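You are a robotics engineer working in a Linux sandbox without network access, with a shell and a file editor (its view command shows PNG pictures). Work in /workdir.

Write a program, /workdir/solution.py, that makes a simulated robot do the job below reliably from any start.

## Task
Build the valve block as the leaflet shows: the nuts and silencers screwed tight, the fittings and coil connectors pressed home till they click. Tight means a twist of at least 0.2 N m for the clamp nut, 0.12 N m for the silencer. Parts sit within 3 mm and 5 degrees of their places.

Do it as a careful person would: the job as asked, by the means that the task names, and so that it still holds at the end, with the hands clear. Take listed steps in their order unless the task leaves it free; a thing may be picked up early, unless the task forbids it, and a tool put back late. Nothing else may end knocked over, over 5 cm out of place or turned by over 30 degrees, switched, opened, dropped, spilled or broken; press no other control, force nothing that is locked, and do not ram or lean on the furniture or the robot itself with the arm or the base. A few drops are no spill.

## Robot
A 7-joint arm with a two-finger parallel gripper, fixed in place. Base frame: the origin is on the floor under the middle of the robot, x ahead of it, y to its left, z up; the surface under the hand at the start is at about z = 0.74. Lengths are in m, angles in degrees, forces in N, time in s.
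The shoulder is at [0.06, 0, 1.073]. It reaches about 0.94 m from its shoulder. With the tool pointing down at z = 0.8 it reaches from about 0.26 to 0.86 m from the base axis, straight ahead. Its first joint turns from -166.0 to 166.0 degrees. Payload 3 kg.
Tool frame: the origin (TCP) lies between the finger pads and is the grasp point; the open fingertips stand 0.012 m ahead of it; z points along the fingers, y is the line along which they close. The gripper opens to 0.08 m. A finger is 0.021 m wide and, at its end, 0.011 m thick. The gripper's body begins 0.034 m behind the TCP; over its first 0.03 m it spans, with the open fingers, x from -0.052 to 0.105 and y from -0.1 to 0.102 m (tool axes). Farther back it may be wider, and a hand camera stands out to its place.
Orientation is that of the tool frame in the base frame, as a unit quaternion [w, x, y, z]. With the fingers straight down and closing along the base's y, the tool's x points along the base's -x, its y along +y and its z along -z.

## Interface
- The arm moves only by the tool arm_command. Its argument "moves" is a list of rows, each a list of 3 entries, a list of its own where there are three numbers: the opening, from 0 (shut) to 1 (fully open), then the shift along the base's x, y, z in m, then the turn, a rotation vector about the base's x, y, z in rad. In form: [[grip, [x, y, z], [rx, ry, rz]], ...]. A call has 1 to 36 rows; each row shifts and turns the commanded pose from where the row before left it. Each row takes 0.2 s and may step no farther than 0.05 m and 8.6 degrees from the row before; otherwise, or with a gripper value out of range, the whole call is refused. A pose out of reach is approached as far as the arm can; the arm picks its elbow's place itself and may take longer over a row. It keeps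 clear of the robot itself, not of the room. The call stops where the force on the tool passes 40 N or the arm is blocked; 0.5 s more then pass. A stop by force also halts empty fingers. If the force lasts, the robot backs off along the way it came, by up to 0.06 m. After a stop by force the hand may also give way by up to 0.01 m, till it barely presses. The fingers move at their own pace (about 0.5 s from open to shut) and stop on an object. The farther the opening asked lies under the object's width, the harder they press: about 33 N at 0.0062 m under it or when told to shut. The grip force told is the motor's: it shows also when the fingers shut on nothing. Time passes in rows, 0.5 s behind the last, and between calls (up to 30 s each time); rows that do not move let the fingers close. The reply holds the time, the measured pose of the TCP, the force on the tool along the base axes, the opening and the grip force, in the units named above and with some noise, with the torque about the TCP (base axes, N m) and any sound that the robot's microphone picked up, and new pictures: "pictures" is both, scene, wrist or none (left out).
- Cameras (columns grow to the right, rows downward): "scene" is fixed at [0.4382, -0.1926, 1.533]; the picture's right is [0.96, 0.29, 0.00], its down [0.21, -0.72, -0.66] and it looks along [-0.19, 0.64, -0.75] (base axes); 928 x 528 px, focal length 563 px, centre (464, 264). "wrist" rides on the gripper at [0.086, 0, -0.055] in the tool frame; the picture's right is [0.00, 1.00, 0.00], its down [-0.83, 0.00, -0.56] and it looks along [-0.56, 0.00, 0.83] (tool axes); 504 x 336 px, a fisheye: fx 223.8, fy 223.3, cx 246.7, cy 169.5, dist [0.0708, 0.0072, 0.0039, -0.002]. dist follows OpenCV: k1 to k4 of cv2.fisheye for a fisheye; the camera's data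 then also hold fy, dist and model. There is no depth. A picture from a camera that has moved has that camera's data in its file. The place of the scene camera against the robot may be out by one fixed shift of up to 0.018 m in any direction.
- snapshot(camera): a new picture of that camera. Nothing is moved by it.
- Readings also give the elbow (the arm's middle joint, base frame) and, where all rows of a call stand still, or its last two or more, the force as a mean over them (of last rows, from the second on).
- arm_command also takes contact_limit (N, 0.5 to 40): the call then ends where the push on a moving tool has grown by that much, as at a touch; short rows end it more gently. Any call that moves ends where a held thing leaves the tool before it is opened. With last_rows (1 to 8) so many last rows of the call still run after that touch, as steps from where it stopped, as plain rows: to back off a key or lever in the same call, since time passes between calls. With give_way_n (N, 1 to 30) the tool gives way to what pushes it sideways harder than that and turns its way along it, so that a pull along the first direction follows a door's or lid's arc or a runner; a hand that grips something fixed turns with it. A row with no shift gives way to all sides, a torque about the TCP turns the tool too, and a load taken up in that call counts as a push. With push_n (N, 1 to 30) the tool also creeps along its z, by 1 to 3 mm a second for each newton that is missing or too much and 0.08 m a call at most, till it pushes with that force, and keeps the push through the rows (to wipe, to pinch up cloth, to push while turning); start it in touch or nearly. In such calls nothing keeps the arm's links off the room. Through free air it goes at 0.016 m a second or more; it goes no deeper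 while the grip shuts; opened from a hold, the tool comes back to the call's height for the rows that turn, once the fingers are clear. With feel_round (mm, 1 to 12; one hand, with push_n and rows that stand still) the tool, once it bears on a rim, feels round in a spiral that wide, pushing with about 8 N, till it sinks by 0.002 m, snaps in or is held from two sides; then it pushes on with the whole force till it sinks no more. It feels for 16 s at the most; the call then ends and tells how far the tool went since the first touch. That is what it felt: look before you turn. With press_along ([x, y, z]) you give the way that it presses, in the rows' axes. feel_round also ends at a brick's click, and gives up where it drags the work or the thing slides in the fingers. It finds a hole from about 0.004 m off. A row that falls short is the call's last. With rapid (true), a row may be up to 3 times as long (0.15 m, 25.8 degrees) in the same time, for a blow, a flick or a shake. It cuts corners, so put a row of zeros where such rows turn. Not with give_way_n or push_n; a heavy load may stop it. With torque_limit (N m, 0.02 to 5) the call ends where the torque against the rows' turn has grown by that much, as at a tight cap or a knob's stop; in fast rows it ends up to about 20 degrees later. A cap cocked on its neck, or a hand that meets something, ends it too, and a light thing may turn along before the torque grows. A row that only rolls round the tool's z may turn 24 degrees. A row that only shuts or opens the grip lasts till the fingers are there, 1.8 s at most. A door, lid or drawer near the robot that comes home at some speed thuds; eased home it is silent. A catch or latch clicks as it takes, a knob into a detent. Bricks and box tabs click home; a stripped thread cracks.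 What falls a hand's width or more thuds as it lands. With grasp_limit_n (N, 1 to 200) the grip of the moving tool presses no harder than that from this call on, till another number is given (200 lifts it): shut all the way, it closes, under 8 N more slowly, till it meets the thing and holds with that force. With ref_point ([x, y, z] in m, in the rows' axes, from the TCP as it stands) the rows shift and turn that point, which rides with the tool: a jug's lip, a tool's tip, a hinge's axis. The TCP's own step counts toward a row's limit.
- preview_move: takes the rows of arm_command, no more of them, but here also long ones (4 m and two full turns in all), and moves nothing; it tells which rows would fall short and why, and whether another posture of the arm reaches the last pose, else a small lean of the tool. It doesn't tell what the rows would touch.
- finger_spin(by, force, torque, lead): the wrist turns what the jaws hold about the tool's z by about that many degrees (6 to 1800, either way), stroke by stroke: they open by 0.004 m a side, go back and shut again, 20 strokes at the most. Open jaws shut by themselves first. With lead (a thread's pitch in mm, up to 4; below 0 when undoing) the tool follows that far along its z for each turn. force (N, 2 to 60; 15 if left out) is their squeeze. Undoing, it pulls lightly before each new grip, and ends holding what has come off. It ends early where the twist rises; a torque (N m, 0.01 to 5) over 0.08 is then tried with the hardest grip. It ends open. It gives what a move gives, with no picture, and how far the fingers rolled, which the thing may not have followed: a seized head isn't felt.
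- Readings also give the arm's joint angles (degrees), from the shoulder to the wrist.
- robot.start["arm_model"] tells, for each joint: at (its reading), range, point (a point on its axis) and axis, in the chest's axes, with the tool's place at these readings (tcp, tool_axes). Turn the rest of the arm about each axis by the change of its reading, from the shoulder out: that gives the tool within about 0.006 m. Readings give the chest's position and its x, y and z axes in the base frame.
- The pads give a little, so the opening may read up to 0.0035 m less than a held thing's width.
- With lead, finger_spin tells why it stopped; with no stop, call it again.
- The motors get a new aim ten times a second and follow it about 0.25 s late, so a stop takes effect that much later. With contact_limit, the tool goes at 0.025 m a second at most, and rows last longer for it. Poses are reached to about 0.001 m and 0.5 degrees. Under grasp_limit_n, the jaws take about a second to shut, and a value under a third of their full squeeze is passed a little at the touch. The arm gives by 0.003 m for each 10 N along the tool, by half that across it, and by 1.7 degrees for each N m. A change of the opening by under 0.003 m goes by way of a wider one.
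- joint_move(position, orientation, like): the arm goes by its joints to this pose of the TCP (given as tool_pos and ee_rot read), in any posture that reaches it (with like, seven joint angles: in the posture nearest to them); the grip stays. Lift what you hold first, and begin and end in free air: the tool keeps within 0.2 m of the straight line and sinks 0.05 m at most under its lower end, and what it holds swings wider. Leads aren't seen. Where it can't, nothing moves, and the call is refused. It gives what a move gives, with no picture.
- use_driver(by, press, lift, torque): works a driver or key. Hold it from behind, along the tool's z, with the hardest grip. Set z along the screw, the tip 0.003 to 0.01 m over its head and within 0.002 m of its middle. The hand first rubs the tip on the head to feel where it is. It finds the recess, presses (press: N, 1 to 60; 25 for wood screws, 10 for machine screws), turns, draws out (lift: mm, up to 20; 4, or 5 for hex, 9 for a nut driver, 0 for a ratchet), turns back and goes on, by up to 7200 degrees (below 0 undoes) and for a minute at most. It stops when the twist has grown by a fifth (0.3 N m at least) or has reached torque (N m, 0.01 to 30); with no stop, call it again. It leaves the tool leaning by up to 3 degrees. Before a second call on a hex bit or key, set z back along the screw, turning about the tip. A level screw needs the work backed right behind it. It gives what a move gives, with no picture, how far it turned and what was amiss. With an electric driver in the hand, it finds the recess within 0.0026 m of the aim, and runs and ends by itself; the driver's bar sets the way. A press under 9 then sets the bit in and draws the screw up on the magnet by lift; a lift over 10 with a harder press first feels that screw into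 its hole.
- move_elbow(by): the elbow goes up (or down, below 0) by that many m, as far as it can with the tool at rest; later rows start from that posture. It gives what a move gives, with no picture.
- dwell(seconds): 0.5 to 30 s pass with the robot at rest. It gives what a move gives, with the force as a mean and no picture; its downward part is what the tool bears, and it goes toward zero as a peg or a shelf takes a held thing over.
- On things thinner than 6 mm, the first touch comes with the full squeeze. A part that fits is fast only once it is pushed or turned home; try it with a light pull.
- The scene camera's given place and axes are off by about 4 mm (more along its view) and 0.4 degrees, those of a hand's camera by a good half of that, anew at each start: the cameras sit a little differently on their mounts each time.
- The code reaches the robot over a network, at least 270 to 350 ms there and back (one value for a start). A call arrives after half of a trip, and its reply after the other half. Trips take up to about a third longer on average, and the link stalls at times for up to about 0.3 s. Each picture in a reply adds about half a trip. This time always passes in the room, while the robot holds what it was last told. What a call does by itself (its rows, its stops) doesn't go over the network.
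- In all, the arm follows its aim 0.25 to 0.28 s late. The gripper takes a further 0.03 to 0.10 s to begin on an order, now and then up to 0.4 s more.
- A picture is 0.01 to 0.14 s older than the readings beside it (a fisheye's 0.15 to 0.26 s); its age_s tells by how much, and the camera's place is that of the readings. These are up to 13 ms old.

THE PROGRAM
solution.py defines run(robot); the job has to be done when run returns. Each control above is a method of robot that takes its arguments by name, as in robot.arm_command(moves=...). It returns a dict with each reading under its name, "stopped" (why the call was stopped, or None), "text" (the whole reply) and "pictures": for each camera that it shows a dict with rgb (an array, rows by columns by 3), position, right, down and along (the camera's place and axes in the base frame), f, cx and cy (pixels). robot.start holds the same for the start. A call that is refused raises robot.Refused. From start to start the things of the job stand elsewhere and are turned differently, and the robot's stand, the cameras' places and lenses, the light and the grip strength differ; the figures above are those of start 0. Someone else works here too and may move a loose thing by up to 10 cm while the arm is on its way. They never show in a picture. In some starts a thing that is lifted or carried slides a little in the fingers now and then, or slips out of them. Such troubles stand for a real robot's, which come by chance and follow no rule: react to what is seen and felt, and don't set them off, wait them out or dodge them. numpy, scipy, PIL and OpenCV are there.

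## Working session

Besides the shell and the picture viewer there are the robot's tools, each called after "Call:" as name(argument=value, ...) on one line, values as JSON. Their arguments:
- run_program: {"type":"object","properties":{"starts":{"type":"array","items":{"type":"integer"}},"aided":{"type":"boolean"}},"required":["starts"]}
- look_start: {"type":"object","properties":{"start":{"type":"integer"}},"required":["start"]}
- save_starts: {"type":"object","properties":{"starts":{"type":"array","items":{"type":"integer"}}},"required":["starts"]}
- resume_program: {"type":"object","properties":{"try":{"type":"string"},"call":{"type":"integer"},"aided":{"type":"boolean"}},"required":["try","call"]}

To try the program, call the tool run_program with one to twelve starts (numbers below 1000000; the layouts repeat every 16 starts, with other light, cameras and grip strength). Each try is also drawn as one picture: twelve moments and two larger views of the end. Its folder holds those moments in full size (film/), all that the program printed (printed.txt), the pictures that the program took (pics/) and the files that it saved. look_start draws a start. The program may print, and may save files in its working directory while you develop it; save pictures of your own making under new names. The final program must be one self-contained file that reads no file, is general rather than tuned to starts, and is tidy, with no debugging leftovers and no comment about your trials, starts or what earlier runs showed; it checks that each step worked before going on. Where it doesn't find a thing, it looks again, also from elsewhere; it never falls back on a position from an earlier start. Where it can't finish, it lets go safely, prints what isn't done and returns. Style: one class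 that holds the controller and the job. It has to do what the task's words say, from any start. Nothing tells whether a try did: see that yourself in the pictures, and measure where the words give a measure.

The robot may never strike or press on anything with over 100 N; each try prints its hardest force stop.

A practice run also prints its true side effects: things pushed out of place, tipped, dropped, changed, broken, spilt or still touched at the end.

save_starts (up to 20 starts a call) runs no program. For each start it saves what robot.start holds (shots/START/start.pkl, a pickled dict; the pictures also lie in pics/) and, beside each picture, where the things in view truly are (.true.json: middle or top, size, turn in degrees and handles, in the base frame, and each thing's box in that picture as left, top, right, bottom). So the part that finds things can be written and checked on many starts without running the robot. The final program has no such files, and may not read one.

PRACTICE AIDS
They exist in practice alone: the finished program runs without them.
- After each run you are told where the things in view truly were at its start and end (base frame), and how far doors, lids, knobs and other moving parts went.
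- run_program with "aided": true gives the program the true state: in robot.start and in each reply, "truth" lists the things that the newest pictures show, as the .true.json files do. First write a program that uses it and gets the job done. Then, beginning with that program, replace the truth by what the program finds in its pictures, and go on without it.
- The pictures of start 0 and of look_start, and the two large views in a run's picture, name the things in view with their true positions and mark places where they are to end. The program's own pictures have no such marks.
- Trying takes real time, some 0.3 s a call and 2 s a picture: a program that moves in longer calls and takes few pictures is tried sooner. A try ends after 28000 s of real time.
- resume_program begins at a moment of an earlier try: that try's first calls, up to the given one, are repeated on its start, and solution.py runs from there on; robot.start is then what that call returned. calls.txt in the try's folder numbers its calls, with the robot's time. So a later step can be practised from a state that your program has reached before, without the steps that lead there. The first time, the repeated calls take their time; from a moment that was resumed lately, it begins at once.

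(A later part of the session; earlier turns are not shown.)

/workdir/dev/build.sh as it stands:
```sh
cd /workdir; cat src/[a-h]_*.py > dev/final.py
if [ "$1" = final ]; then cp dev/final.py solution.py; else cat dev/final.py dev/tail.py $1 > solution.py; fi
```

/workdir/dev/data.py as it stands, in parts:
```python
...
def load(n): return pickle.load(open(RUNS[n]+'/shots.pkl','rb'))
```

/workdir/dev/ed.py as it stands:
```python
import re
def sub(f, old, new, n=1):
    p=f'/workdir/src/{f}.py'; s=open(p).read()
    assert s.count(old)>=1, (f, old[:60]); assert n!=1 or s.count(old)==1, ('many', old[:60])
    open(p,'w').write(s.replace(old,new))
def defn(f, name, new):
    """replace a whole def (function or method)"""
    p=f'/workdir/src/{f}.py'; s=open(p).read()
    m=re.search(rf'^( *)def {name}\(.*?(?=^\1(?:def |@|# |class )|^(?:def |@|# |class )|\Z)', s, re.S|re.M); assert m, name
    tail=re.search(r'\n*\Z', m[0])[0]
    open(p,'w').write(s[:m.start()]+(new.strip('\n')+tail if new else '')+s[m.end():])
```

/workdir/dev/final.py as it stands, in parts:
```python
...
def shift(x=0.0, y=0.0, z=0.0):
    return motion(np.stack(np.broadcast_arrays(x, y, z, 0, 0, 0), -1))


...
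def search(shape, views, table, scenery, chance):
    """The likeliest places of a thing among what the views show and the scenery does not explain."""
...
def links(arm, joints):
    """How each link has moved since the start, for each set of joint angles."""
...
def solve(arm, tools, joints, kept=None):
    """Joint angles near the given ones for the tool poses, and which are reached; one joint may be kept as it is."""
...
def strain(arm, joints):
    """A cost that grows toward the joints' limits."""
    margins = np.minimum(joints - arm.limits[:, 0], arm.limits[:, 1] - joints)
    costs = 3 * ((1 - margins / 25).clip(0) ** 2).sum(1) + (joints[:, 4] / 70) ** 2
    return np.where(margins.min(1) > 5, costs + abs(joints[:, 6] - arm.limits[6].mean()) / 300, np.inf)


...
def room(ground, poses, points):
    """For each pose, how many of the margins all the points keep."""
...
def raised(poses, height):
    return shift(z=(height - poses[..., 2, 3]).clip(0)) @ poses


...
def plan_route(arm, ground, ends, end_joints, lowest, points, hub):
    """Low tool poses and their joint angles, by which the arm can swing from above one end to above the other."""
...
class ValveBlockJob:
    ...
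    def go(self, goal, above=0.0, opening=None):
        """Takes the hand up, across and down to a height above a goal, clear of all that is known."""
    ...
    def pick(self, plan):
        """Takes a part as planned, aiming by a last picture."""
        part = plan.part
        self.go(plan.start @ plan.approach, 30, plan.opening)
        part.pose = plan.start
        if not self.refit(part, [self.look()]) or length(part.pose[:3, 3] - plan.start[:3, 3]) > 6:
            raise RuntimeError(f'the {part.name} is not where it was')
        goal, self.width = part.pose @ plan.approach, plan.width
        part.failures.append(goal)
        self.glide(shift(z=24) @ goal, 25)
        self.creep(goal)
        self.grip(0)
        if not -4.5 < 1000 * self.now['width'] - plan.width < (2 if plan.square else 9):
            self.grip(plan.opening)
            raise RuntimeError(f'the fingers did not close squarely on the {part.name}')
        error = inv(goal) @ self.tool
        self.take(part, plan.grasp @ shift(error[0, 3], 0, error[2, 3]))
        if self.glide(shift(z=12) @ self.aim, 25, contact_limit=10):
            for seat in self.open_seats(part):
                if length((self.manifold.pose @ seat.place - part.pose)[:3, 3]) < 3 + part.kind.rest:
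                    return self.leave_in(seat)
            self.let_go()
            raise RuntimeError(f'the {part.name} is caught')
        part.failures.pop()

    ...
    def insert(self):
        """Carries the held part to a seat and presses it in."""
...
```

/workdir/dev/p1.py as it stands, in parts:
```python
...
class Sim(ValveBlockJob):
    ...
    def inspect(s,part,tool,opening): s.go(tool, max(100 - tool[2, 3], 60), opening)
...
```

```bash
cd /workdir/dev; export OMP_NUM_THREADS=1; cat > /tmp/e3.py <<'E'
import sys; sys.path.insert(0,'/workdir/dev')
from ed import *
G,F,H='g_plan','f_arm','h_job'
defn(F,'plan_route','''def plan_route(arm, ground, ends, end_joints, lowest, points, hub):
    """Low tool poses and their joint angles, by which the arm can swing from above one end to above the other.

    On its way it may stop at the start, halfway or at the goal, each drawn by some share toward a hub.
    """
    guide_joints = np.linspace(*end_joints, 3)
    guides = np.array([ends[0], links(arm, guide_joints)[1, 6] @ arm.tool, ends[1]])
    guides[1, :3, 3] = ends[:, :3, 3].mean(0)
    heights = [lowest] + [height for height in (60, 80, 100, 115, 130, 150, 180, 220, 280) if height > lowest]
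    detours = ([], [(1, 0)], [(0, 0.35)], [(2, 0.35)], [(1, 0.5)], [(0, 0.35), (2, 0.35)], [(0, 0.9), (2, 0.9)],
               [(0, 0.35), (1, 0.5), (2, 0.35)])
    ways = sorted(product(heights, detours), key=lambda way: way[0] + 45 * len(way[1]))
    for wanted, (height, detour) in product((max(room(ground, raised(ends, 500), points).min(), 1), 1), ways):
        stops = (0, 0), *detour, (2, 0)
        tools = np.array([shift(*pull * (hub - guides[stop, :3, 3])[:2]) @ guides[stop] for stop, pull in stops])
        tools = raised(tools, height)
        joints, reached = solve(arm, tools, guide_joints[[stop for stop, _ in stops]])
        if reached[1:].all() and strain(arm, joints[1:]).max() < np.inf:
            moves = links(arm, np.concatenate([np.linspace(one, other, 3 + int(abs(other - one).sum() / 2))
                                               for one, other in zip(joints, joints[1:])]))
            path = shift(z=-10) @ moves[:, 6] @ arm.tool
            if (path[:, 2, 3].min() > height - 50 and room(ground, moves[:, 5], arm.wrist).min() > 0
                    and room(ground, path, points).min() >= wanted):
                return tools, joints
    raise RuntimeError('no clear way for the hand')
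''')
E
python3 /tmp/e3.py; sh build.sh; cat > r4.py <<'E'
from final import *
import pickle
t,q=plan_route(*pickle.load(open('/tmp/route.pkl','rb'))); print(t[:,:3,3].round(),q.round())
E
python3 r4.py; cat r1.py | head -40
```

```text
[[430. 355. 115.]
 [281. 439. 115.]
 [133. 522. 115.]] [[ 44.  16.  -0. 135.  -0.  30. -91.]
 [ 42.  12.  20. 145.   7.  13. -72.]
 [ 26.  29.  43. 143. -43.  -6.  -8.]]
from p3 import *
rng=np.random.default_rng(int(0)); bad=tot=0; H=[]
for n in 0,9,11:
    j,T=world(n); g=j.ground(); hp=hand_points(36,36); N=400
    tools=j.table.pose@down(rng.uniform(-330,330,N),rng.uniform(0,450,N),rng.uniform(15,70,N),rng.uniform(0,360,N),rng.choice([0,0,20,30,40,50,-20,-30],N))
    q,c=postures(j.arm,g,tools); ok=np.flatnonzero((c<10)&(room(g,tools,hp)>0))[:100]
    for a,b in zip(ok,ok[1:]):
        up=shift(z=25)@tools[a]; qa=solve(j.arm,up[None],q[a])[0][0]; tot+=1
        try:
            t,_=plan_route(j.arm,g,np.array([up,tools[b]]),np.array([qa,q[b]]),max(up[2,3],tools[b][2,3]+30),hp,apply(j.table.pose,100*Y)); H.append((t[0,2,3],len(t)))
        except RuntimeError: bad+=1; print(n,qa.round(),q[b].round())
print(bad,tot,np.percentile(H,[50,75,90,98],axis=0).T)
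```

```bash
cd /workdir/runs; cat > ../dev/s2.py <<'E'
import re,glob,sys
for f in sorted(glob.glob(sys.argv[1]+'/log.txt')):
    L=open(f).read().split('\n')
    for i,l in enumerate(L):
        if l.startswith('>screw'):
            k=i+1
            while k<len(L) and L[k].startswith(' ') and '>let_go' not in L[k]: k+=1
            rows=[x for x in L[i:k] if ' r8 ' in x]
            print(f.split('start')[1][:-8],l[12:20],re.search(r' g(\d+) ',rows[-1].split('->')[1])[0] if rows else '',len(rows),' '.join(re.search(r'Tz(\S+)',x)[1].replace('0.','.') for x in rows[-16:]))
E
python3 ../dev/s2.py '023*'
```

```text
160 silencer  g40  3 .07 .24 .19
160 silencer  g40  4 .07 .13 .18 .36
160 nut -96  g40  5 .30 .19 .25 .08 .42
160 nut 96  g40  4 .17 .31 .29 .57
165 silencer  g35  3 .18 .12 .18
165 silencer  g35  7 .12 .14 .11 .16 .19 .07 .21
165 nut 96  g35  5 .21 .24 .15 .37 .31
165 nut -96  g35  3 .16 .30 .46
170 silencer  g26  2 .21 .28
170 silencer  g26  3 .15 .21 .26
170 nut -96  g26  7 .28 .14 .44 .06 .18 .15 .35
170 nut 96  g26  9 .15 .20 .28 .33 .25 .28 .19 .25 .30
172 silencer  g22  4 .07 .12 .22 .18
172 silencer  g22  2 .18 .22
172 nut -96  g22  10 .24 .27 .28 .15 .08 .33 .25 .14 .04 .35
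172 nut 96  g22  9 .20 .25 .19 .11 .31 .26 .16 .07 .32
174 silencer  g27  6 .06 .15 .20 .16 .11 .28
174 silencer  g27  2 .18 .18
174 nut -96  g27  3 .22 .31 .40
174 nut 96  g27  5 .18 .15 .19 .36 .32
179 silencer  g25  9 .17 .14 .20 .17 .04 .11 .12 .01 .23
179 silencer  g25  10 .08 .13 .17 .19 .11 .11 .14 .09 .12 .19
179 nut -96  g26  10 .24 .23 .15 .18 -.10 .33 .23 .17 .03 .36
179 nut 96  g25  13 .16 .24 .25 .08 .06 .25 .26 .19 -.04 .34 .22 .08 .16
181 silencer  g31  2 .26 .24
181 silencer  0 
182 silencer  g30  4 .03 .17 .21 .20
182 silencer  g30  7 .13 .16 .13 .22 .10 .16 .20
182 nut -96  g30  6 .30 .27 .18 .18 .11 .40
182 nut 96  g30  5 .16 .18 .22 .41 .32
183 silencer  g39  4 .13 .16 .18 .21
183 silencer  g39  4 .11 .15 .19 .20
183 nut -96  g38  2 .33 .48
183 nut 96  g39  4 .19 .21 .40 .48
184 silencer  g20  4 .20 .11 .06 .20
184 silencer  g20  10 .08 .17 .14 .20 .16 .04 .17 .13 .08 .20
184 nut 96  g20  13 .27 .22 .28 .20 .12 .22 .23 .16 .11 .34 .21 .15 .04
184 nut -96  g20  12 .18 .08 .10 .26 .25 .12 .13 .05 .30 .24 .15 .34
185 silencer  g37  3 .14 .18 .19
185 silencer  g37  2 .18 .19
187 silencer  g21  13 .15 .16 .08 .07 .04 .09 .17 .01 .13 .09 .05 .15 .11
187 silencer  g21  13 .07 .13 .16 .13 .01 .12 .17 .05 .10 .08 .02 .18 .14
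187 nut 96  g21  13 .07 .05 .19 .28 .20 .17 -.05 .27 .18 .15 -.02 .29 .16
187 nut -96  g21  13 .23 .29 .21 .00 .01 .28 .10 .12 -.01 .24 .16 .09 .15
```

```bash
cd /workdir/dev; export OMP_NUM_THREADS=1; cat > /tmp/e4.py <<'E'
import sys; sys.path.insert(0,'/workdir/dev')
from ed import *
G,F,H='g_plan','f_arm','h_job'
sub(H,"""        part = plan.part
        self.inspect(part, plan.start @ plan.approach, plan.opening)
        plan = self.plan(part)
""","""        part, tool = plan.part, plan.start @ plan.approach
        part.failures.append(tool)
        self.inspect(part, tool, plan.opening)
        part.failures.pop()
        plan = self.plan(part)
""")
sub(H,"""        part = plan.part
        self.go(plan.start @ plan.approach, 30, plan.opening)
""","""        part = plan.part
        part.failures.append(plan.start @ plan.approach)
        self.go(plan.start @ plan.approach, 30, plan.opening)
""")
sub(H,"""        part.failures.append(goal)
""","")
E
python3 /tmp/e4.py; sh build.sh; (python3 p1.py "[15]" & python3 p1.py "[9]" v; wait) | cut -c1-220
```

```text
15 106s [(24, 'clamp bar', 'PARK'), (27, 'green valve', 'PARK')] maxz 150
9 191s ^215 ^215 
  silencer [279, 160, 0] c0.6 w24+16 l0 r5 q[  0. 146.  -0.  11.] ^100 ^130 put l0 r4 ^100 span 124 ^220 
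  silencer [293, 292, 0] c5.3 w24+16 l10 r5 q[  0. 118.  20.  30.] ^100 ^180 put l10 r3 ^115 span 120 ^115 
  fitting [-72, 189, 0] c0.6 w14+16 l0 r5 q[  0. 119.  -0.  26.] ^100 ^122 put l0 r4 ^100 
  fitting [37, 206, 0] c1.1 w14+16 l0 r5 q[  0. 128.  -0.  21.] ^100 ^122 put l0 r4 ^100 
  fitting [168, -107, 0] c13.0 w14+16 l20 r4 q[112. 169.  70.  44.] ^100 ^123 put l20 r3 ^100 
  clamp bar [-11, 116, 12] c20.5 w16+16 l0 r4 PARK q[  0. 139.  -0.  15.] ^100 release l0 tip0 sp0 ^60 parked [194, 150, 0] 1.0 ^101 
  green valve [-119, 202, 0] c0.6 w21+16 l0 r4 q[  0. 109.  -0.  32.] ^101 ^136 put l0 r5 ^119 
  blanking block [-256, 231, 0] c1.9 w56+16 l0 r4 q[ 0. 78. -0. 46.] ^100 ^117 put l0 r4 ^115 
  red valve [-206, -57, 0] c3.9 w21+16 l0 r5 q[-30. 132.  37.  25.] ^101 ^150 put l0 r5 ^119 
  blue valve [-318, 160, 0] c17.9 w21+16 l0 r5 PARK q[ 0. 83. -0. 45.] ^101 release l0 tip0 sp0 ^66 parked [-223, 149, 0] 1.0 ^101 
  blue valve [-223, 149, 0] c0.3 w21+16 l0 r5 q[  0. 106.  -0.  34.] ^101 ^150 put l0 r5 ^119 
  clamp bar [194, 150, 0] c4.5 w16+16 l0 r5 q[  0. 148.  -0.   9.] ^100 ^115 put l0 r4 ^136 
  nut [105, 168, 0] c1.5 w27+16 l0 r5 q[  0. 139.  -0.  13.] ^100 ^118 put l0 r3 ^136 span 240 ^115 
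  nut [184, 210, 0] c2.8 w27+16 l0 r5 q[  0. 135.  -0.  16.] ^100 ^118 put l0 r3 ^136 span 240 ^115 
  connector [-6, 171, 0] c1.5 w22+16 l0 r5 q[  0. 130.  -0.  19.] ^100 ^125 put l0 r3 ^136 
  connector [-297, 35, 0] c1.6 w22+16 l0 r5 q[  0. 103.  -0.  33.] ^100 ^150 put l0 r3 ^136 
  connector [-222, 11, 0] c2.3 w22+16 l0 r5 q[  0. 121.   0.  24.] ^100 ^150 put l0 r3
```

Call:
run_program(starts=[179,181,185,187,193,194,196,197,198,200,205,207])

```text
start 179: the program ran to its end; ended at 1340 s after 661 calls; force stops 0; side effects: none; picture: runs/024_start179/film.png
truly, at the start (base frame, m): solenoid valve middle [0.205, 0.568, 0.763], turned 164.0 degrees; solenoid valve middle [0.178, 0.487, 0.763], turned -52.0 degrees; blanking block middle [0.255, 0.665, 0.753], turned 134.0 degrees; solenoid valve middle [0.255, 0.538, 0.763], turned -30.0 degrees; clamp bar middle [0.448, 0.462, 0.757], turned -43.0 degrees; clamp nut middle [0.601, 0.434, 0.748], turned 11.0 degrees; clamp nut middle [0.668, 0.232, 0.748], turned -126.0 degrees; silencer middle [0.596, 0.343, 0.763], turned 143.0 degrees; silencer middle [0.551, 0.365, 0.763], turned 130.0 degrees; push-in fitting middle [0.785, 0.491, 0.756], turned -150.0 degrees; push-in fitting middle [0.661, 0.344, 0.756], turned 158.0 degrees; push-in fitting middle [0.512, 0.145, 0.756], turned 98.0 degrees; coil connector middle [0.389, 0.58, 0.753], turned -79.0 degrees; coil connector middle [0.511, 0.556, 0.753], turned -8.0 degrees; coil connector middle [0.13, 0.59, 0.753], turned -89.0 degrees; valve manifold middle [0.371, 0.392, 0.78], turned -45.0 degrees
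truly, at the end (base frame, m): solenoid valve middle [0.345, 0.442, 0.794], turned -46.0 degrees; solenoid valve middle [0.371, 0.416, 0.794], turned -45.0 degrees; blanking block middle [0.396, 0.39, 0.784], turned 135.0 degrees; solenoid valve middle [0.421, 0.365, 0.794], turned -45.0 degrees; clamp bar middle [0.379, 0.4, 0.802], turned -45.0 degrees; clamp nut middle [0.311, 0.467, 0.815], turned 18.0 degrees; clamp nut middle [0.446, 0.331, 0.815], turned 173.0 degrees; silencer middle [0.437, 0.285, 0.787], turned 152.0 degrees; silencer middle [0.265, 0.458, 0.787], turned 168.0 degrees; push-in fitting middle [0.385, 0.33, 0.777], turned -40.0 degrees; push-in fitting middle [0.335, 0.381, 0.777], turned -137.0 degrees; push-in fitting middle [0.309, 0.406, 0.777], turned 139.0 degrees; coil connector middle [0.357, 0.454, 0.825], turned -45.0 degrees; coil connector middle [0.383, 0.428, 0.825], turned 45.0 degrees; coil connector middle [0.433, 0.377, 0.825], turned -45.0 degrees; valve manifold middle [0.372, 0.392, 0.78], turned -45.0 degrees
The valve block is built.
twists [0.22, 0.2, 0.31, 0.33] real 2037
t 1340 calls 661 cpu 217

start 181: the program ran to its end; ended at 1292 s after 640 calls; force stops 0; side effects: none; picture: runs/024_start181/film.png
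truly, at the start (base frame, m): solenoid valve middle [0.195, 0.589, 0.763], turned -37.0 degrees; solenoid valve middle [0.136, 0.654, 0.763], turned 5.0 degrees; blanking block middle [0.464, 0.581, 0.753], turned 95.0 degrees; solenoid valve middle [0.143, 0.536, 0.763], turned -101.0 degrees; clamp bar middle [0.402, 0.517, 0.757], turned -51.0 degrees; clamp nut middle [0.499, 0.513, 0.748], turned -170.0 degrees; clamp nut middle [0.656, 0.311, 0.748], turned 24.0 degrees; silencer middle [0.552, 0.184, 0.752], turned 82.0 degrees; silencer middle [0.64, 0.421, 0.763], turned 72.0 degrees; push-in fitting middle [0.582, 0.39, 0.756], turned 113.0 degrees; push-in fitting middle [0.54, 0.372, 0.756], turned -61.0 degrees; push-in fitting middle [0.337, 0.293, 0.756], turned -57.0 degrees; coil connector middle [0.384, 0.731, 0.753], turned 102.0 degrees; coil connector middle [0.365, 0.666, 0.753], turned 124.0 degrees; coil connector middle [0.283, 0.622, 0.753], turned -118.0 degrees; valve manifold middle [0.336, 0.428, 0.78], turned -45.0 degrees
truly, at the end (base frame, m): solenoid valve middle [0.31, 0.475, 0.794], turned -45.0 degrees; solenoid valve middle [0.335, 0.45, 0.794], turned -45.0 degrees; blanking block middle [0.361, 0.424, 0.784], turned 135.0 degrees; solenoid valve middle [0.386, 0.399, 0.794], turned -45.0 degrees; clamp bar middle [0.343, 0.432, 0.802], turned -45.0 degrees; clamp nut middle [0.276, 0.5, 0.815], turned -180.0 degrees; clamp nut middle [0.411, 0.364, 0.815], turned 17.0 degrees; silencer middle [0.402, 0.318, 0.787], turned -160.0 degrees; silencer middle [0.23, 0.491, 0.787], turned -157.0 degrees; push-in fitting middle [0.3, 0.414, 0.777], turned 152.0 degrees; push-in fitting middle [0.274, 0.44, 0.777], turned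 -42.0 degrees; push-in fitting middle [0.351, 0.363, 0.777], turned -109.0 degrees; coil connector middle [0.398, 0.411, 0.825], turned 45.0 degrees; coil connector middle [0.322, 0.487, 0.825], turned 135.0 degrees; coil connector middle [0.347, 0.462, 0.825], turned -45.0 degrees; valve manifold middle [0.336, 0.425, 0.78], turned -45.0 degrees
The valve block is built.
twists [0.23, 0.24, 0.4, 0.41] real 2005
t 1292 calls 640 cpu 225

start 185: the program ran to its end; ended at 1530 s after 673 calls; force stops 1, the hardest at 40 N; side effects: none; picture: runs/024_start185/film.png
truly, at the start (base frame, m): solenoid valve middle [0.5, 0.583, 0.763], turned 177.0 degrees; solenoid valve middle [0.542, 0.384, 0.763], turned -114.0 degrees; blanking block middle [0.572, 0.521, 0.753], turned 41.0 degrees; solenoid valve middle [0.283, 0.471, 0.763], turned 129.0 degrees; clamp bar middle [0.456, 0.276, 0.757], turned -91.0 degrees; clamp nut middle [0.551, 0.081, 0.748], turned -152.0 degrees; clamp nut middle [0.508, 0.16, 0.748], turned 161.0 degrees; silencer middle [0.5, -0.014, 0.763], turned 34.0 degrees; silencer middle [0.632, -0.028, 0.763], turned -116.0 degrees; push-in fitting middle [0.546, 0.228, 0.756], turned 67.0 degrees; push-in fitting middle [0.234, 0.097, 0.756], turned 4.0 degrees; push-in fitting middle [0.529, 0.337, 0.756], turned -32.0 degrees; coil connector middle [0.375, 0.562, 0.753], turned -92.0 degrees; coil connector middle [0.511, 0.271, 0.753], turned -17.0 degrees; coil connector middle [0.351, 0.487, 0.753], turned -33.0 degrees; valve manifold middle [0.34, 0.265, 0.78], turned -90.0 degrees
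truly, at the end (base frame, m): solenoid valve middle [0.356, 0.318, 0.794], turned -90.0 degrees; solenoid valve middle [0.357, 0.281, 0.794], turned -90.0 degrees; blanking block middle [0.356, 0.245, 0.784], turned 90.0 degrees; solenoid valve middle [0.356, 0.209, 0.794], turned -90.0 degrees; clamp bar middle [0.35, 0.264, 0.802], turned 90.0 degrees; clamp nut middle [0.35, 0.167, 0.815], turned -125.0 degrees; clamp nut middle [0.351, 0.359, 0.815], turned 157.0 degrees; silencer middle [0.312, 0.385, 0.787], turned 119.0 degrees; silencer middle [0.311, 0.141, 0.787], turned 38.0 degrees; push-in fitting middle [0.306, 0.281, 0.777], turned 147.0 degrees; push-in fitting middle [0.306, 0.209, 0.777], turned 27.0 degrees; push-in fitting middle [0.306, 0.317, 0.777], turned -40.0 degrees; coil connector middle [0.374, 0.281, 0.825], turned -90.0 degrees; coil connector middle [0.373, 0.318, 0.825], turned 0.0 degrees; coil connector middle [0.373, 0.209, 0.825], turned 180.0 degrees; valve manifold middle [0.34, 0.263, 0.78], turned -90.0 degrees
Setback: the arm finds no way.
Setback: the arm finds no way.
Setback: the arm finds no way.
Setback: the arm finds no way.
The valve block is built.
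twists [0.33, 0.26, 0.46, 0.5] real 2612
t 1530 calls 673 cpu 550

start 187: the program ran to its end; ended at 1036 s after 506 calls; force stops 0; side effects: none; picture: runs/024_start187/film.png
truly, at the start (base frame, m): solenoid valve middle [0.266, 0.667, 0.763], turned 122.0 degrees; solenoid valve middle [0.189, 0.687, 0.763], turned 97.0 degrees; blanking block middle [0.222, 0.588, 0.753], turned -176.0 degrees; solenoid valve middle [0.134, 0.657, 0.763], turned 47.0 degrees; clamp bar middle [0.467, 0.586, 0.751], turned -85.0 degrees; clamp nut middle [0.318, 0.384, 0.748], turned -57.0 degrees; clamp nut middle [0.647, 0.401, 0.748], turned 45.0 degrees; silencer middle [0.619, 0.552, 0.763], turned 165.0 degrees; silencer middle [0.473, 0.236, 0.752], turned 130.0 degrees; push-in fitting middle [0.409, 0.308, 0.756], turned -29.0 degrees; push-in fitting middle [0.499, 0.459, 0.756], turned 11.0 degrees; push-in fitting middle [0.661, 0.278, 0.756], turned 176.0 degrees; coil connector middle [0.323, 0.715, 0.753], turned 152.0 degrees; coil connector middle [0.264, 0.438, 0.753], turned -90.0 degrees; coil connector middle [0.366, 0.809, 0.753], turned -121.0 degrees; valve manifold middle [0.371, 0.463, 0.78], turned -45.0 degrees
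truly, at the end (base frame, m): solenoid valve middle [0.345, 0.512, 0.794], turned -45.0 degrees; solenoid valve middle [0.37, 0.487, 0.794], turned -45.0 degrees; blanking block middle [0.395, 0.461, 0.784], turned 134.0 degrees; solenoid valve middle [0.421, 0.436, 0.794], turned -45.0 degrees; clamp bar middle [0.197, 0.661, 0.748], turned -105.0 degrees; clamp nut middle [0.318, 0.384, 0.748], turned -57.0 degrees; clamp nut middle [0.647, 0.401, 0.748], turned 45.0 degrees; silencer middle [0.265, 0.529, 0.787], turned -77.0 degrees; silencer middle [0.436, 0.355, 0.787], turned 128.0 degrees; push-in fitting middle [0.385, 0.4, 0.777], turned -70.0 degrees; push-in fitting middle [0.334, 0.451, 0.777], turned 31.0 degrees; push-in fitting middle [0.309, 0.477, 0.777], turned 168.0 degrees; coil connector middle [0.323, 0.715, 0.753], turned 152.0 degrees; coil connector middle [0.289, 0.422, 0.753], turned -85.0 degrees; coil connector middle [0.366, 0.809, 0.753], turned -121.0 degrees; valve manifold middle [0.371, 0.463, 0.78], turned -45.0 degrees
Setback: the hand met something.
Setback: no clear way for the hand.
Setback: no clear way for the hand.
Setback: no clear way for the hand.
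Setback: no clear way for the hand.
Setback: no clear way for the hand.
Setback: no clear way for the hand.
Setback: no clear way for the hand.
Setback: no clear way for the hand.
Not done: clamp bar not fitted, nut not fitted, nut not fitted, connector not fitted, connector not fitted, connector not fitted.
twists [0.16, 0.2] real 1421
t 1036 calls 506 cpu 224

start 193: the program ran to its end; ended at 1362 s after 680 calls; force stops 0; side effects: none; picture: runs/024_start193/film.png
truly, at the start (base frame, m): solenoid valve middle [0.342, 0.744, 0.763], turned 51.0 degrees; solenoid valve middle [0.204, 0.577, 0.763], turned -53.0 degrees; blanking block middle [0.266, 0.65, 0.753], turned -74.0 degrees; solenoid valve middle [0.151, 0.484, 0.763], turned 119.0 degrees; clamp bar middle [0.447, 0.395, 0.754], turned 148.0 degrees; clamp nut middle [0.583, 0.307, 0.748], turned -152.0 degrees; clamp nut middle [0.321, 0.228, 0.748], turned 152.0 degrees; silencer middle [0.589, 0.135, 0.752], turned 41.0 degrees; silencer middle [0.619, 0.257, 0.763], turned 42.0 degrees; push-in fitting middle [0.467, 0.088, 0.756], turned 62.0 degrees; push-in fitting middle [0.356, 0.521, 0.756], turned -77.0 degrees; push-in fitting middle [0.566, 0.358, 0.756], turned -168.0 degrees; coil connector middle [0.078, 0.535, 0.753], turned 62.0 degrees; coil connector middle [0.141, 0.594, 0.753], turned 49.0 degrees; coil connector middle [0.369, 0.59, 0.753], turned -51.0 degrees; valve manifold middle [0.336, 0.357, 0.78], turned -45.0 degrees
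truly, at the end (base frame, m): solenoid valve middle [0.31, 0.406, 0.794], turned -45.0 degrees; solenoid valve middle [0.335, 0.381, 0.794], turned -45.0 degrees; blanking block middle [0.36, 0.355, 0.784], turned -46.0 degrees; solenoid valve middle [0.385, 0.329, 0.794], turned -45.0 degrees; clamp bar middle [0.344, 0.364, 0.802], turned -45.0 degrees; clamp nut middle [0.276, 0.432, 0.815], turned -149.0 degrees; clamp nut middle [0.411, 0.295, 0.815], turned -175.0 degrees; silencer middle [0.401, 0.249, 0.787], turned -45.0 degrees; silencer middle [0.23, 0.423, 0.787], turned 155.0 degrees; push-in fitting middle [0.274, 0.371, 0.777], turned 117.0 degrees; push-in fitting middle [0.299, 0.345, 0.777], turned -43.0 degrees; push-in fitting middle [0.35, 0.294, 0.777], turned -45.0 degrees; coil connector middle [0.397, 0.341, 0.825], turned -45.0 degrees; coil connector middle [0.347, 0.393, 0.825], turned 45.0 degrees; coil connector middle [0.322, 0.418, 0.825], turned 45.0 degrees; valve manifold middle [0.336, 0.356, 0.78], turned -45.0 degrees
The valve block is built.
twists [0.18, 0.21, 0.26, 0.27] real 2180
t 1362 calls 680 cpu 239

start 194: the program ran to its end; ended at 1325 s after 648 calls; force stops 0; side effects: none; picture: runs/024_start194/film.png
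truly, at the start (base frame, m): solenoid valve middle [0.255, 0.483, 0.763], turned -141.0 degrees; solenoid valve middle [0.255, 0.649, 0.763], turned -40.0 degrees; blanking block middle [0.195, 0.421, 0.753], turned 15.0 degrees; solenoid valve middle [0.355, 0.522, 0.763], turned -69.0 degrees; clamp bar middle [0.426, 0.382, 0.757], turned 145.0 degrees; clamp nut middle [0.611, 0.093, 0.748], turned 28.0 degrees; clamp nut middle [0.35, 0.124, 0.748], turned -99.0 degrees; silencer middle [0.596, 0.327, 0.763], turned 80.0 degrees; silencer middle [0.564, 0.267, 0.763], turned 131.0 degrees; push-in fitting middle [0.64, 0.203, 0.756], turned -110.0 degrees; push-in fitting middle [0.481, 0.456, 0.756], turned -131.0 degrees; push-in fitting middle [0.594, 0.243, 0.756], turned -153.0 degrees; coil connector middle [0.499, 0.404, 0.753], turned 71.0 degrees; coil connector middle [0.224, 0.534, 0.753], turned -142.0 degrees; coil connector middle [0.441, 0.497, 0.753], turned 11.0 degrees; valve manifold middle [0.336, 0.286, 0.78], turned -45.0 degrees
truly, at the end (base frame, m): solenoid valve middle [0.31, 0.334, 0.794], turned -45.0 degrees; solenoid valve middle [0.335, 0.309, 0.794], turned -45.0 degrees; blanking block middle [0.36, 0.283, 0.784], turned 136.0 degrees; solenoid valve middle [0.386, 0.258, 0.794], turned -45.0 degrees; clamp bar middle [0.343, 0.291, 0.802], turned 135.0 degrees; clamp nut middle [0.276, 0.36, 0.815], turned -6.0 degrees; clamp nut middle [0.411, 0.224, 0.815], turned -85.0 degrees; silencer middle [0.23, 0.351, 0.787], turned -177.0 degrees; silencer middle [0.402, 0.178, 0.787], turned 86.0 degrees; push-in fitting middle [0.274, 0.299, 0.777], turned -63.0 degrees; push-in fitting middle [0.35, 0.222, 0.777], turned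 -167.0 degrees; push-in fitting middle [0.299, 0.273, 0.777], turned -97.0 degrees; coil connector middle [0.398, 0.27, 0.825], turned 44.0 degrees; coil connector middle [0.322, 0.346, 0.825], turned -135.0 degrees; coil connector middle [0.347, 0.321, 0.825], turned 135.0 degrees; valve manifold middle [0.336, 0.285, 0.78], turned -45.0 degrees
Setback: the connector slipped out of the fingers.
The valve block is built.
twists [0.18, 0.19, 0.32, 0.37] real 2107
t 1324 calls 648 cpu 246

start 196: the program ran to its end; ended at 1409 s after 630 calls; force stops 0; side effects: none; picture: runs/024_start196/film.png
truly, at the start (base frame, m): solenoid valve middle [0.357, 0.735, 0.763], turned -65.0 degrees; solenoid valve middle [0.202, 0.55, 0.763], turned 106.0 degrees; blanking block middle [0.227, 0.63, 0.753], turned 0.0 degrees; solenoid valve middle [0.311, 0.668, 0.763], turned 23.0 degrees; clamp bar middle [0.4, 0.469, 0.756], turned 123.0 degrees; clamp nut middle [0.544, 0.327, 0.748], turned -36.0 degrees; clamp nut middle [0.617, 0.33, 0.748], turned -145.0 degrees; silencer middle [0.589, 0.289, 0.763], turned 139.0 degrees; silencer middle [0.683, 0.328, 0.763], turned 68.0 degrees; push-in fitting middle [0.55, 0.447, 0.756], turned -148.0 degrees; push-in fitting middle [0.636, 0.23, 0.756], turned 157.0 degrees; push-in fitting middle [0.481, 0.334, 0.756], turned 131.0 degrees; coil connector middle [0.419, 0.552, 0.753], turned -56.0 degrees; coil connector middle [0.155, 0.479, 0.753], turned 39.0 degrees; coil connector middle [0.484, 0.514, 0.753], turned -178.0 degrees; valve manifold middle [0.336, 0.357, 0.78], turned -45.0 degrees
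truly, at the end (base frame, m): solenoid valve middle [0.212, 0.588, 0.751], turned -42.0 degrees; solenoid valve middle [0.334, 0.381, 0.794], turned -46.0 degrees; blanking block middle [0.359, 0.355, 0.784], turned -45.0 degrees; solenoid valve middle [0.385, 0.33, 0.794], turned -45.0 degrees; clamp bar middle [0.4, 0.469, 0.756], turned 123.0 degrees; clamp nut middle [0.544, 0.327, 0.748], turned -36.0 degrees; clamp nut middle [0.617, 0.33, 0.748], turned -145.0 degrees; silencer middle [0.401, 0.25, 0.787], turned 140.0 degrees; silencer middle [0.228, 0.422, 0.787], turned 169.0 degrees; push-in fitting middle [0.273, 0.37, 0.777], turned -131.0 degrees; push-in fitting middle [0.298, 0.345, 0.777], turned -140.0 degrees; push-in fitting middle [0.349, 0.294, 0.777], turned -140.0 degrees; coil connector middle [0.419, 0.552, 0.753], turned -56.0 degrees; coil connector middle [0.155, 0.479, 0.753], turned 39.0 degrees; coil connector middle [0.516, 0.467, 0.753], turned -164.0 degrees; valve manifold middle [0.335, 0.356, 0.78], turned -45.0 degrees
Setback: the blue valve slipped out of the fingers.
Setback: a part is missing.
Setback: a part is missing.
Setback: the held thing left the tool; the commanded pose is now the measured one.
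Setback: the arm fell short.
Not done: blue valve not fitted, clamp bar not fitted, nut not fitted, nut not fitted, connector not fitted, connector not fitted, connector not fitted.
twists [0.22, 0.29] real 2198
t 1409 calls 630 cpu 439

start 197: the program ran to its end; ended at 1386 s after 664 calls; force stops 0; side effects: none; picture: runs/024_start197/film.png
truly, at the start (base frame, m): solenoid valve middle [0.195, 0.589, 0.763], turned -37.0 degrees; solenoid valve middle [0.136, 0.654, 0.763], turned 5.0 degrees; blanking block middle [0.464, 0.581, 0.753], turned 95.0 degrees; solenoid valve middle [0.143, 0.536, 0.763], turned -101.0 degrees; clamp bar middle [0.402, 0.517, 0.757], turned -51.0 degrees; clamp nut middle [0.499, 0.513, 0.748], turned -170.0 degrees; clamp nut middle [0.656, 0.311, 0.748], turned 24.0 degrees; silencer middle [0.552, 0.184, 0.752], turned 82.0 degrees; silencer middle [0.64, 0.421, 0.763], turned 72.0 degrees; push-in fitting middle [0.582, 0.39, 0.756], turned 113.0 degrees; push-in fitting middle [0.54, 0.372, 0.756], turned -61.0 degrees; push-in fitting middle [0.337, 0.293, 0.756], turned -57.0 degrees; coil connector middle [0.384, 0.731, 0.753], turned 102.0 degrees; coil connector middle [0.365, 0.666, 0.753], turned 124.0 degrees; coil connector middle [0.283, 0.622, 0.753], turned -118.0 degrees; valve manifold middle [0.336, 0.428, 0.78], turned -45.0 degrees
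truly, at the end (base frame, m): solenoid valve middle [0.309, 0.476, 0.794], turned -44.0 degrees; solenoid valve middle [0.334, 0.45, 0.794], turned -45.0 degrees; blanking block middle [0.36, 0.425, 0.784], turned -45.0 degrees; solenoid valve middle [0.385, 0.399, 0.794], turned -45.0 degrees; clamp bar middle [0.343, 0.433, 0.802], turned -45.0 degrees; clamp nut middle [0.275, 0.501, 0.815], turned -166.0 degrees; clamp nut middle [0.411, 0.365, 0.815], turned 18.0 degrees; silencer middle [0.401, 0.319, 0.787], turned -149.0 degrees; silencer middle [0.229, 0.492, 0.787], turned -164.0 degrees; push-in fitting middle [0.274, 0.44, 0.777], turned 135.0 degrees; push-in fitting middle [0.299, 0.415, 0.777], turned -20.0 degrees; push-in fitting middle [0.35, 0.364, 0.777], turned -101.0 degrees; coil connector middle [0.398, 0.411, 0.825], turned 45.0 degrees; coil connector middle [0.321, 0.488, 0.825], turned -135.0 degrees; coil connector middle [0.346, 0.462, 0.825], turned -45.0 degrees; valve manifold middle [0.336, 0.426, 0.78], turned -45.0 degrees
Setback: the manifold is not where it was.
The valve block is built.
twists [0.37, 0.33, 0.41, 0.44] real 2194
t 1385 calls 664 cpu 241

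start 198: the program ran to its end; ended at 1223 s after 615 calls; force stops 0; side effects: none; picture: runs/024_start198/film.png
truly, at the start (base frame, m): solenoid valve middle [0.702, 0.445, 0.763], turned 7.0 degrees; solenoid valve middle [0.577, 0.382, 0.763], turned -167.0 degrees; blanking block middle [0.79, 0.261, 0.753], turned -98.0 degrees; solenoid valve middle [0.725, 0.31, 0.763], turned -18.0 degrees; clamp bar middle [0.694, 0.154, 0.745], turned -89.0 degrees; clamp nut middle [0.813, 0.047, 0.748], turned 73.0 degrees; clamp nut middle [0.792, -0.097, 0.748], turned 99.0 degrees; silencer middle [0.722, -0.065, 0.763], turned -2.0 degrees; silencer middle [0.597, -0.163, 0.763], turned -82.0 degrees; push-in fitting middle [0.502, -0.153, 0.756], turned 116.0 degrees; push-in fitting middle [0.509, -0.011, 0.756], turned -90.0 degrees; push-in fitting middle [0.508, 0.088, 0.756], turned 78.0 degrees; coil connector middle [0.787, 0.193, 0.753], turned 44.0 degrees; coil connector middle [0.771, 0.372, 0.753], turned 114.0 degrees; coil connector middle [0.816, 0.411, 0.753], turned 42.0 degrees; valve manifold middle [0.59, 0.165, 0.78], turned -90.0 degrees
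truly, at the end (base frame, m): solenoid valve middle [0.607, 0.219, 0.794], turned -90.0 degrees; solenoid valve middle [0.607, 0.183, 0.794], turned -90.0 degrees; blanking block middle [0.607, 0.147, 0.784], turned -90.0 degrees; solenoid valve middle [0.606, 0.111, 0.794], turned -90.0 degrees; clamp bar middle [0.6, 0.165, 0.802], turned -90.0 degrees; clamp nut middle [0.6, 0.069, 0.815], turned 129.0 degrees; clamp nut middle [0.6, 0.261, 0.815], turned 106.0 degrees; silencer middle [0.562, 0.287, 0.787], turned 112.0 degrees; silencer middle [0.561, 0.043, 0.787], turned 46.0 degrees; push-in fitting middle [0.556, 0.219, 0.777], turned 168.0 degrees; push-in fitting middle [0.556, 0.183, 0.777], turned -79.0 degrees; push-in fitting middle [0.556, 0.111, 0.777], turned -157.0 degrees; coil connector middle [0.624, 0.219, 0.825], turned 90.0 degrees; coil connector middle [0.624, 0.183, 0.825], turned 179.0 degrees; coil connector middle [0.623, 0.111, 0.825], turned 179.0 degrees; valve manifold middle [0.59, 0.165, 0.78], turned -90.0 degrees
Setback: the hand met something.
The valve block is built.
twists [0.22, 0.34, 0.41, 0.33] real 1851
t 1223 calls 615 cpu 185

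start 200: the program ran to its end; ended at 1471 s after 694 calls; force stops 0; side effects: none; picture: runs/024_start200/film.png
truly, at the start (base frame, m): solenoid valve middle [0.172, 0.558, 0.763], turned 140.0 degrees; solenoid valve middle [0.133, 0.625, 0.763], turned -50.0 degrees; blanking block middle [0.321, 0.819, 0.753], turned 48.0 degrees; solenoid valve middle [0.361, 0.618, 0.763], turned -55.0 degrees; clamp bar middle [0.452, 0.459, 0.755], turned 114.0 degrees; clamp nut middle [0.46, 0.566, 0.748], turned 111.0 degrees; clamp nut middle [0.62, 0.29, 0.748], turned 153.0 degrees; silencer middle [0.441, 0.132, 0.763], turned 3.0 degrees; silencer middle [0.582, 0.385, 0.763], turned -38.0 degrees; push-in fitting middle [0.449, 0.298, 0.756], turned 149.0 degrees; push-in fitting middle [0.375, 0.204, 0.756], turned 77.0 degrees; push-in fitting middle [0.277, 0.536, 0.756], turned 16.0 degrees; coil connector middle [0.263, 0.665, 0.753], turned -133.0 degrees; coil connector middle [0.064, 0.578, 0.753], turned 101.0 degrees; coil connector middle [0.305, 0.578, 0.753], turned -164.0 degrees; valve manifold middle [0.301, 0.392, 0.78], turned -45.0 degrees
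truly, at the end (base frame, m): solenoid valve middle [0.275, 0.442, 0.794], turned -45.0 degrees; solenoid valve middle [0.301, 0.416, 0.794], turned -45.0 degrees; blanking block middle [0.326, 0.39, 0.784], turned -45.0 degrees; solenoid valve middle [0.351, 0.365, 0.794], turned -46.0 degrees; clamp bar middle [0.31, 0.399, 0.802], turned -45.0 degrees; clamp nut middle [0.241, 0.467, 0.815], turned 180.0 degrees; clamp nut middle [0.376, 0.331, 0.815], turned 149.0 degrees; silencer middle [0.367, 0.285, 0.787], turned -15.0 degrees; silencer middle [0.195, 0.458, 0.787], turned 47.0 degrees; push-in fitting middle [0.316, 0.33, 0.777], turned 147.0 degrees; push-in fitting middle [0.265, 0.381, 0.777], turned 99.0 degrees; push-in fitting middle [0.239, 0.406, 0.777], turned -90.0 degrees; coil connector middle [0.313, 0.428, 0.825], turned -135.0 degrees; coil connector middle [0.364, 0.377, 0.825], turned 135.0 degrees; coil connector middle [0.287, 0.454, 0.825], turned -135.0 degrees; valve manifold middle [0.302, 0.392, 0.78], turned -45.0 degrees
Setback: the silencer is not where it was.
The valve block is built.
twists [0.21, 0.22, 0.4, 0.32] real 2266
t 1471 calls 694 cpu 275

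start 205: the program ran to its end; ended at 1272 s after 603 calls; force stops 0; side effects: none; picture: runs/024_start205/film.png
truly, at the start (base frame, m): solenoid valve middle [0.282, 0.838, 0.763], turned 39.0 degrees; solenoid valve middle [0.033, 0.685, 0.763], turned -178.0 degrees; blanking block middle [0.131, 0.724, 0.753], turned 9.0 degrees; solenoid valve middle [0.297, 0.714, 0.763], turned -72.0 degrees; clamp bar middle [0.399, 0.595, 0.757], turned -50.0 degrees; clamp nut middle [0.267, 0.642, 0.748], turned -42.0 degrees; clamp nut middle [0.541, 0.511, 0.748], turned -142.0 degrees; silencer middle [0.605, 0.456, 0.763], turned 40.0 degrees; silencer middle [0.431, 0.47, 0.763], turned -15.0 degrees; push-in fitting middle [0.324, 0.573, 0.756], turned -26.0 degrees; push-in fitting middle [0.309, 0.335, 0.756], turned -13.0 degrees; push-in fitting middle [0.428, 0.241, 0.756], turned -59.0 degrees; coil connector middle [0.18, 0.809, 0.753], turned 104.0 degrees; coil connector middle [0.152, 0.651, 0.753], turned -30.0 degrees; coil connector middle [0.267, 0.761, 0.753], turned 70.0 degrees; valve manifold middle [0.265, 0.498, 0.78], turned -45.0 degrees
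truly, at the end (base frame, m): solenoid valve middle [0.241, 0.547, 0.794], turned -46.0 degrees; solenoid valve middle [0.266, 0.521, 0.794], turned -46.0 degrees; blanking block middle [0.291, 0.495, 0.784], turned -45.0 degrees; solenoid valve middle [0.316, 0.469, 0.794], turned -45.0 degrees; clamp bar middle [0.274, 0.503, 0.802], turned -45.0 degrees; clamp nut middle [0.341, 0.435, 0.815], turned 154.0 degrees; clamp nut middle [0.207, 0.572, 0.815], turned -135.0 degrees; silencer middle [0.161, 0.564, 0.787], turned 132.0 degrees; silencer middle [0.332, 0.39, 0.787], turned 159.0 degrees; push-in fitting middle [0.23, 0.486, 0.777], turned 39.0 degrees; push-in fitting middle [0.281, 0.435, 0.777], turned -70.0 degrees; push-in fitting middle [0.205, 0.512, 0.777], turned -19.0 degrees; coil connector middle [0.278, 0.533, 0.825], turned 134.0 degrees; coil connector middle [0.329, 0.481, 0.825], turned -45.0 degrees; coil connector middle [0.253, 0.559, 0.825], turned 44.0 degrees; valve manifold middle [0.267, 0.497, 0.78], turned -46.0 degrees
Setback: the arm finds no way.
The valve block is built.
twists [0.19, 0.25, 0.47, 0.44] real 2044
t 1272 calls 603 cpu 226

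start 207: the program ran to its end; ended at 1216 s after 615 calls; force stops 0; side effects: none; picture: runs/024_start207/film.png
truly, at the start (base frame, m): solenoid valve middle [0.314, 0.538, 0.763], turned -17.0 degrees; solenoid valve middle [0.132, 0.525, 0.763], turned 113.0 degrees; blanking block middle [0.417, 0.596, 0.753], turned -96.0 degrees; solenoid valve middle [0.58, 0.48, 0.763], turned -116.0 degrees; clamp bar middle [0.526, 0.429, 0.757], turned -48.0 degrees; clamp nut middle [0.695, 0.402, 0.748], turned 67.0 degrees; clamp nut middle [0.477, 0.164, 0.748], turned -85.0 degrees; silencer middle [0.723, 0.294, 0.763], turned 58.0 degrees; silencer middle [0.668, 0.326, 0.763], turned -102.0 degrees; push-in fitting middle [0.611, 0.312, 0.756], turned 104.0 degrees; push-in fitting middle [0.679, 0.181, 0.756], turned 160.0 degrees; push-in fitting middle [0.429, 0.454, 0.756], turned 158.0 degrees; coil connector middle [0.231, 0.506, 0.753], turned -109.0 degrees; coil connector middle [0.344, 0.653, 0.753], turned 69.0 degrees; coil connector middle [0.53, 0.554, 0.753], turned -70.0 degrees; parts holder middle [0.598, 0.202, 0.748], turned -45.0 degrees
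truly, at the end (base frame, m): solenoid valve middle [0.38, 0.404, 0.794], turned -46.0 degrees; solenoid valve middle [0.405, 0.379, 0.794], turned -46.0 degrees; blanking block middle [0.431, 0.353, 0.784], turned -45.0 degrees; solenoid valve middle [0.456, 0.327, 0.794], turned -46.0 degrees; clamp bar middle [0.414, 0.361, 0.802], turned -45.0 degrees; clamp nut middle [0.346, 0.43, 0.815], turned 87.0 degrees; clamp nut middle [0.481, 0.293, 0.815], turned -98.0 degrees; silencer middle [0.3, 0.421, 0.787], turned 137.0 degrees; silencer middle [0.471, 0.247, 0.787], turned -93.0 degrees; push-in fitting middle [0.37, 0.343, 0.777], turned 119.0 degrees; push-in fitting middle [0.42, 0.292, 0.777], turned 48.0 degrees; push-in fitting middle [0.344, 0.369, 0.777], turned -143.0 degrees; coil connector middle [0.468, 0.339, 0.825], turned -136.0 degrees; coil connector middle [0.393, 0.416, 0.825], turned 135.0 degrees; coil connector middle [0.417, 0.39, 0.825], turned 44.0 degrees; valve manifold middle [0.407, 0.354, 0.78], turned -45.0 degrees
The valve block is built.
twists [0.26, 0.25, 0.38, 0.39] real 1918
t 1216 calls 615 cpu 215
```

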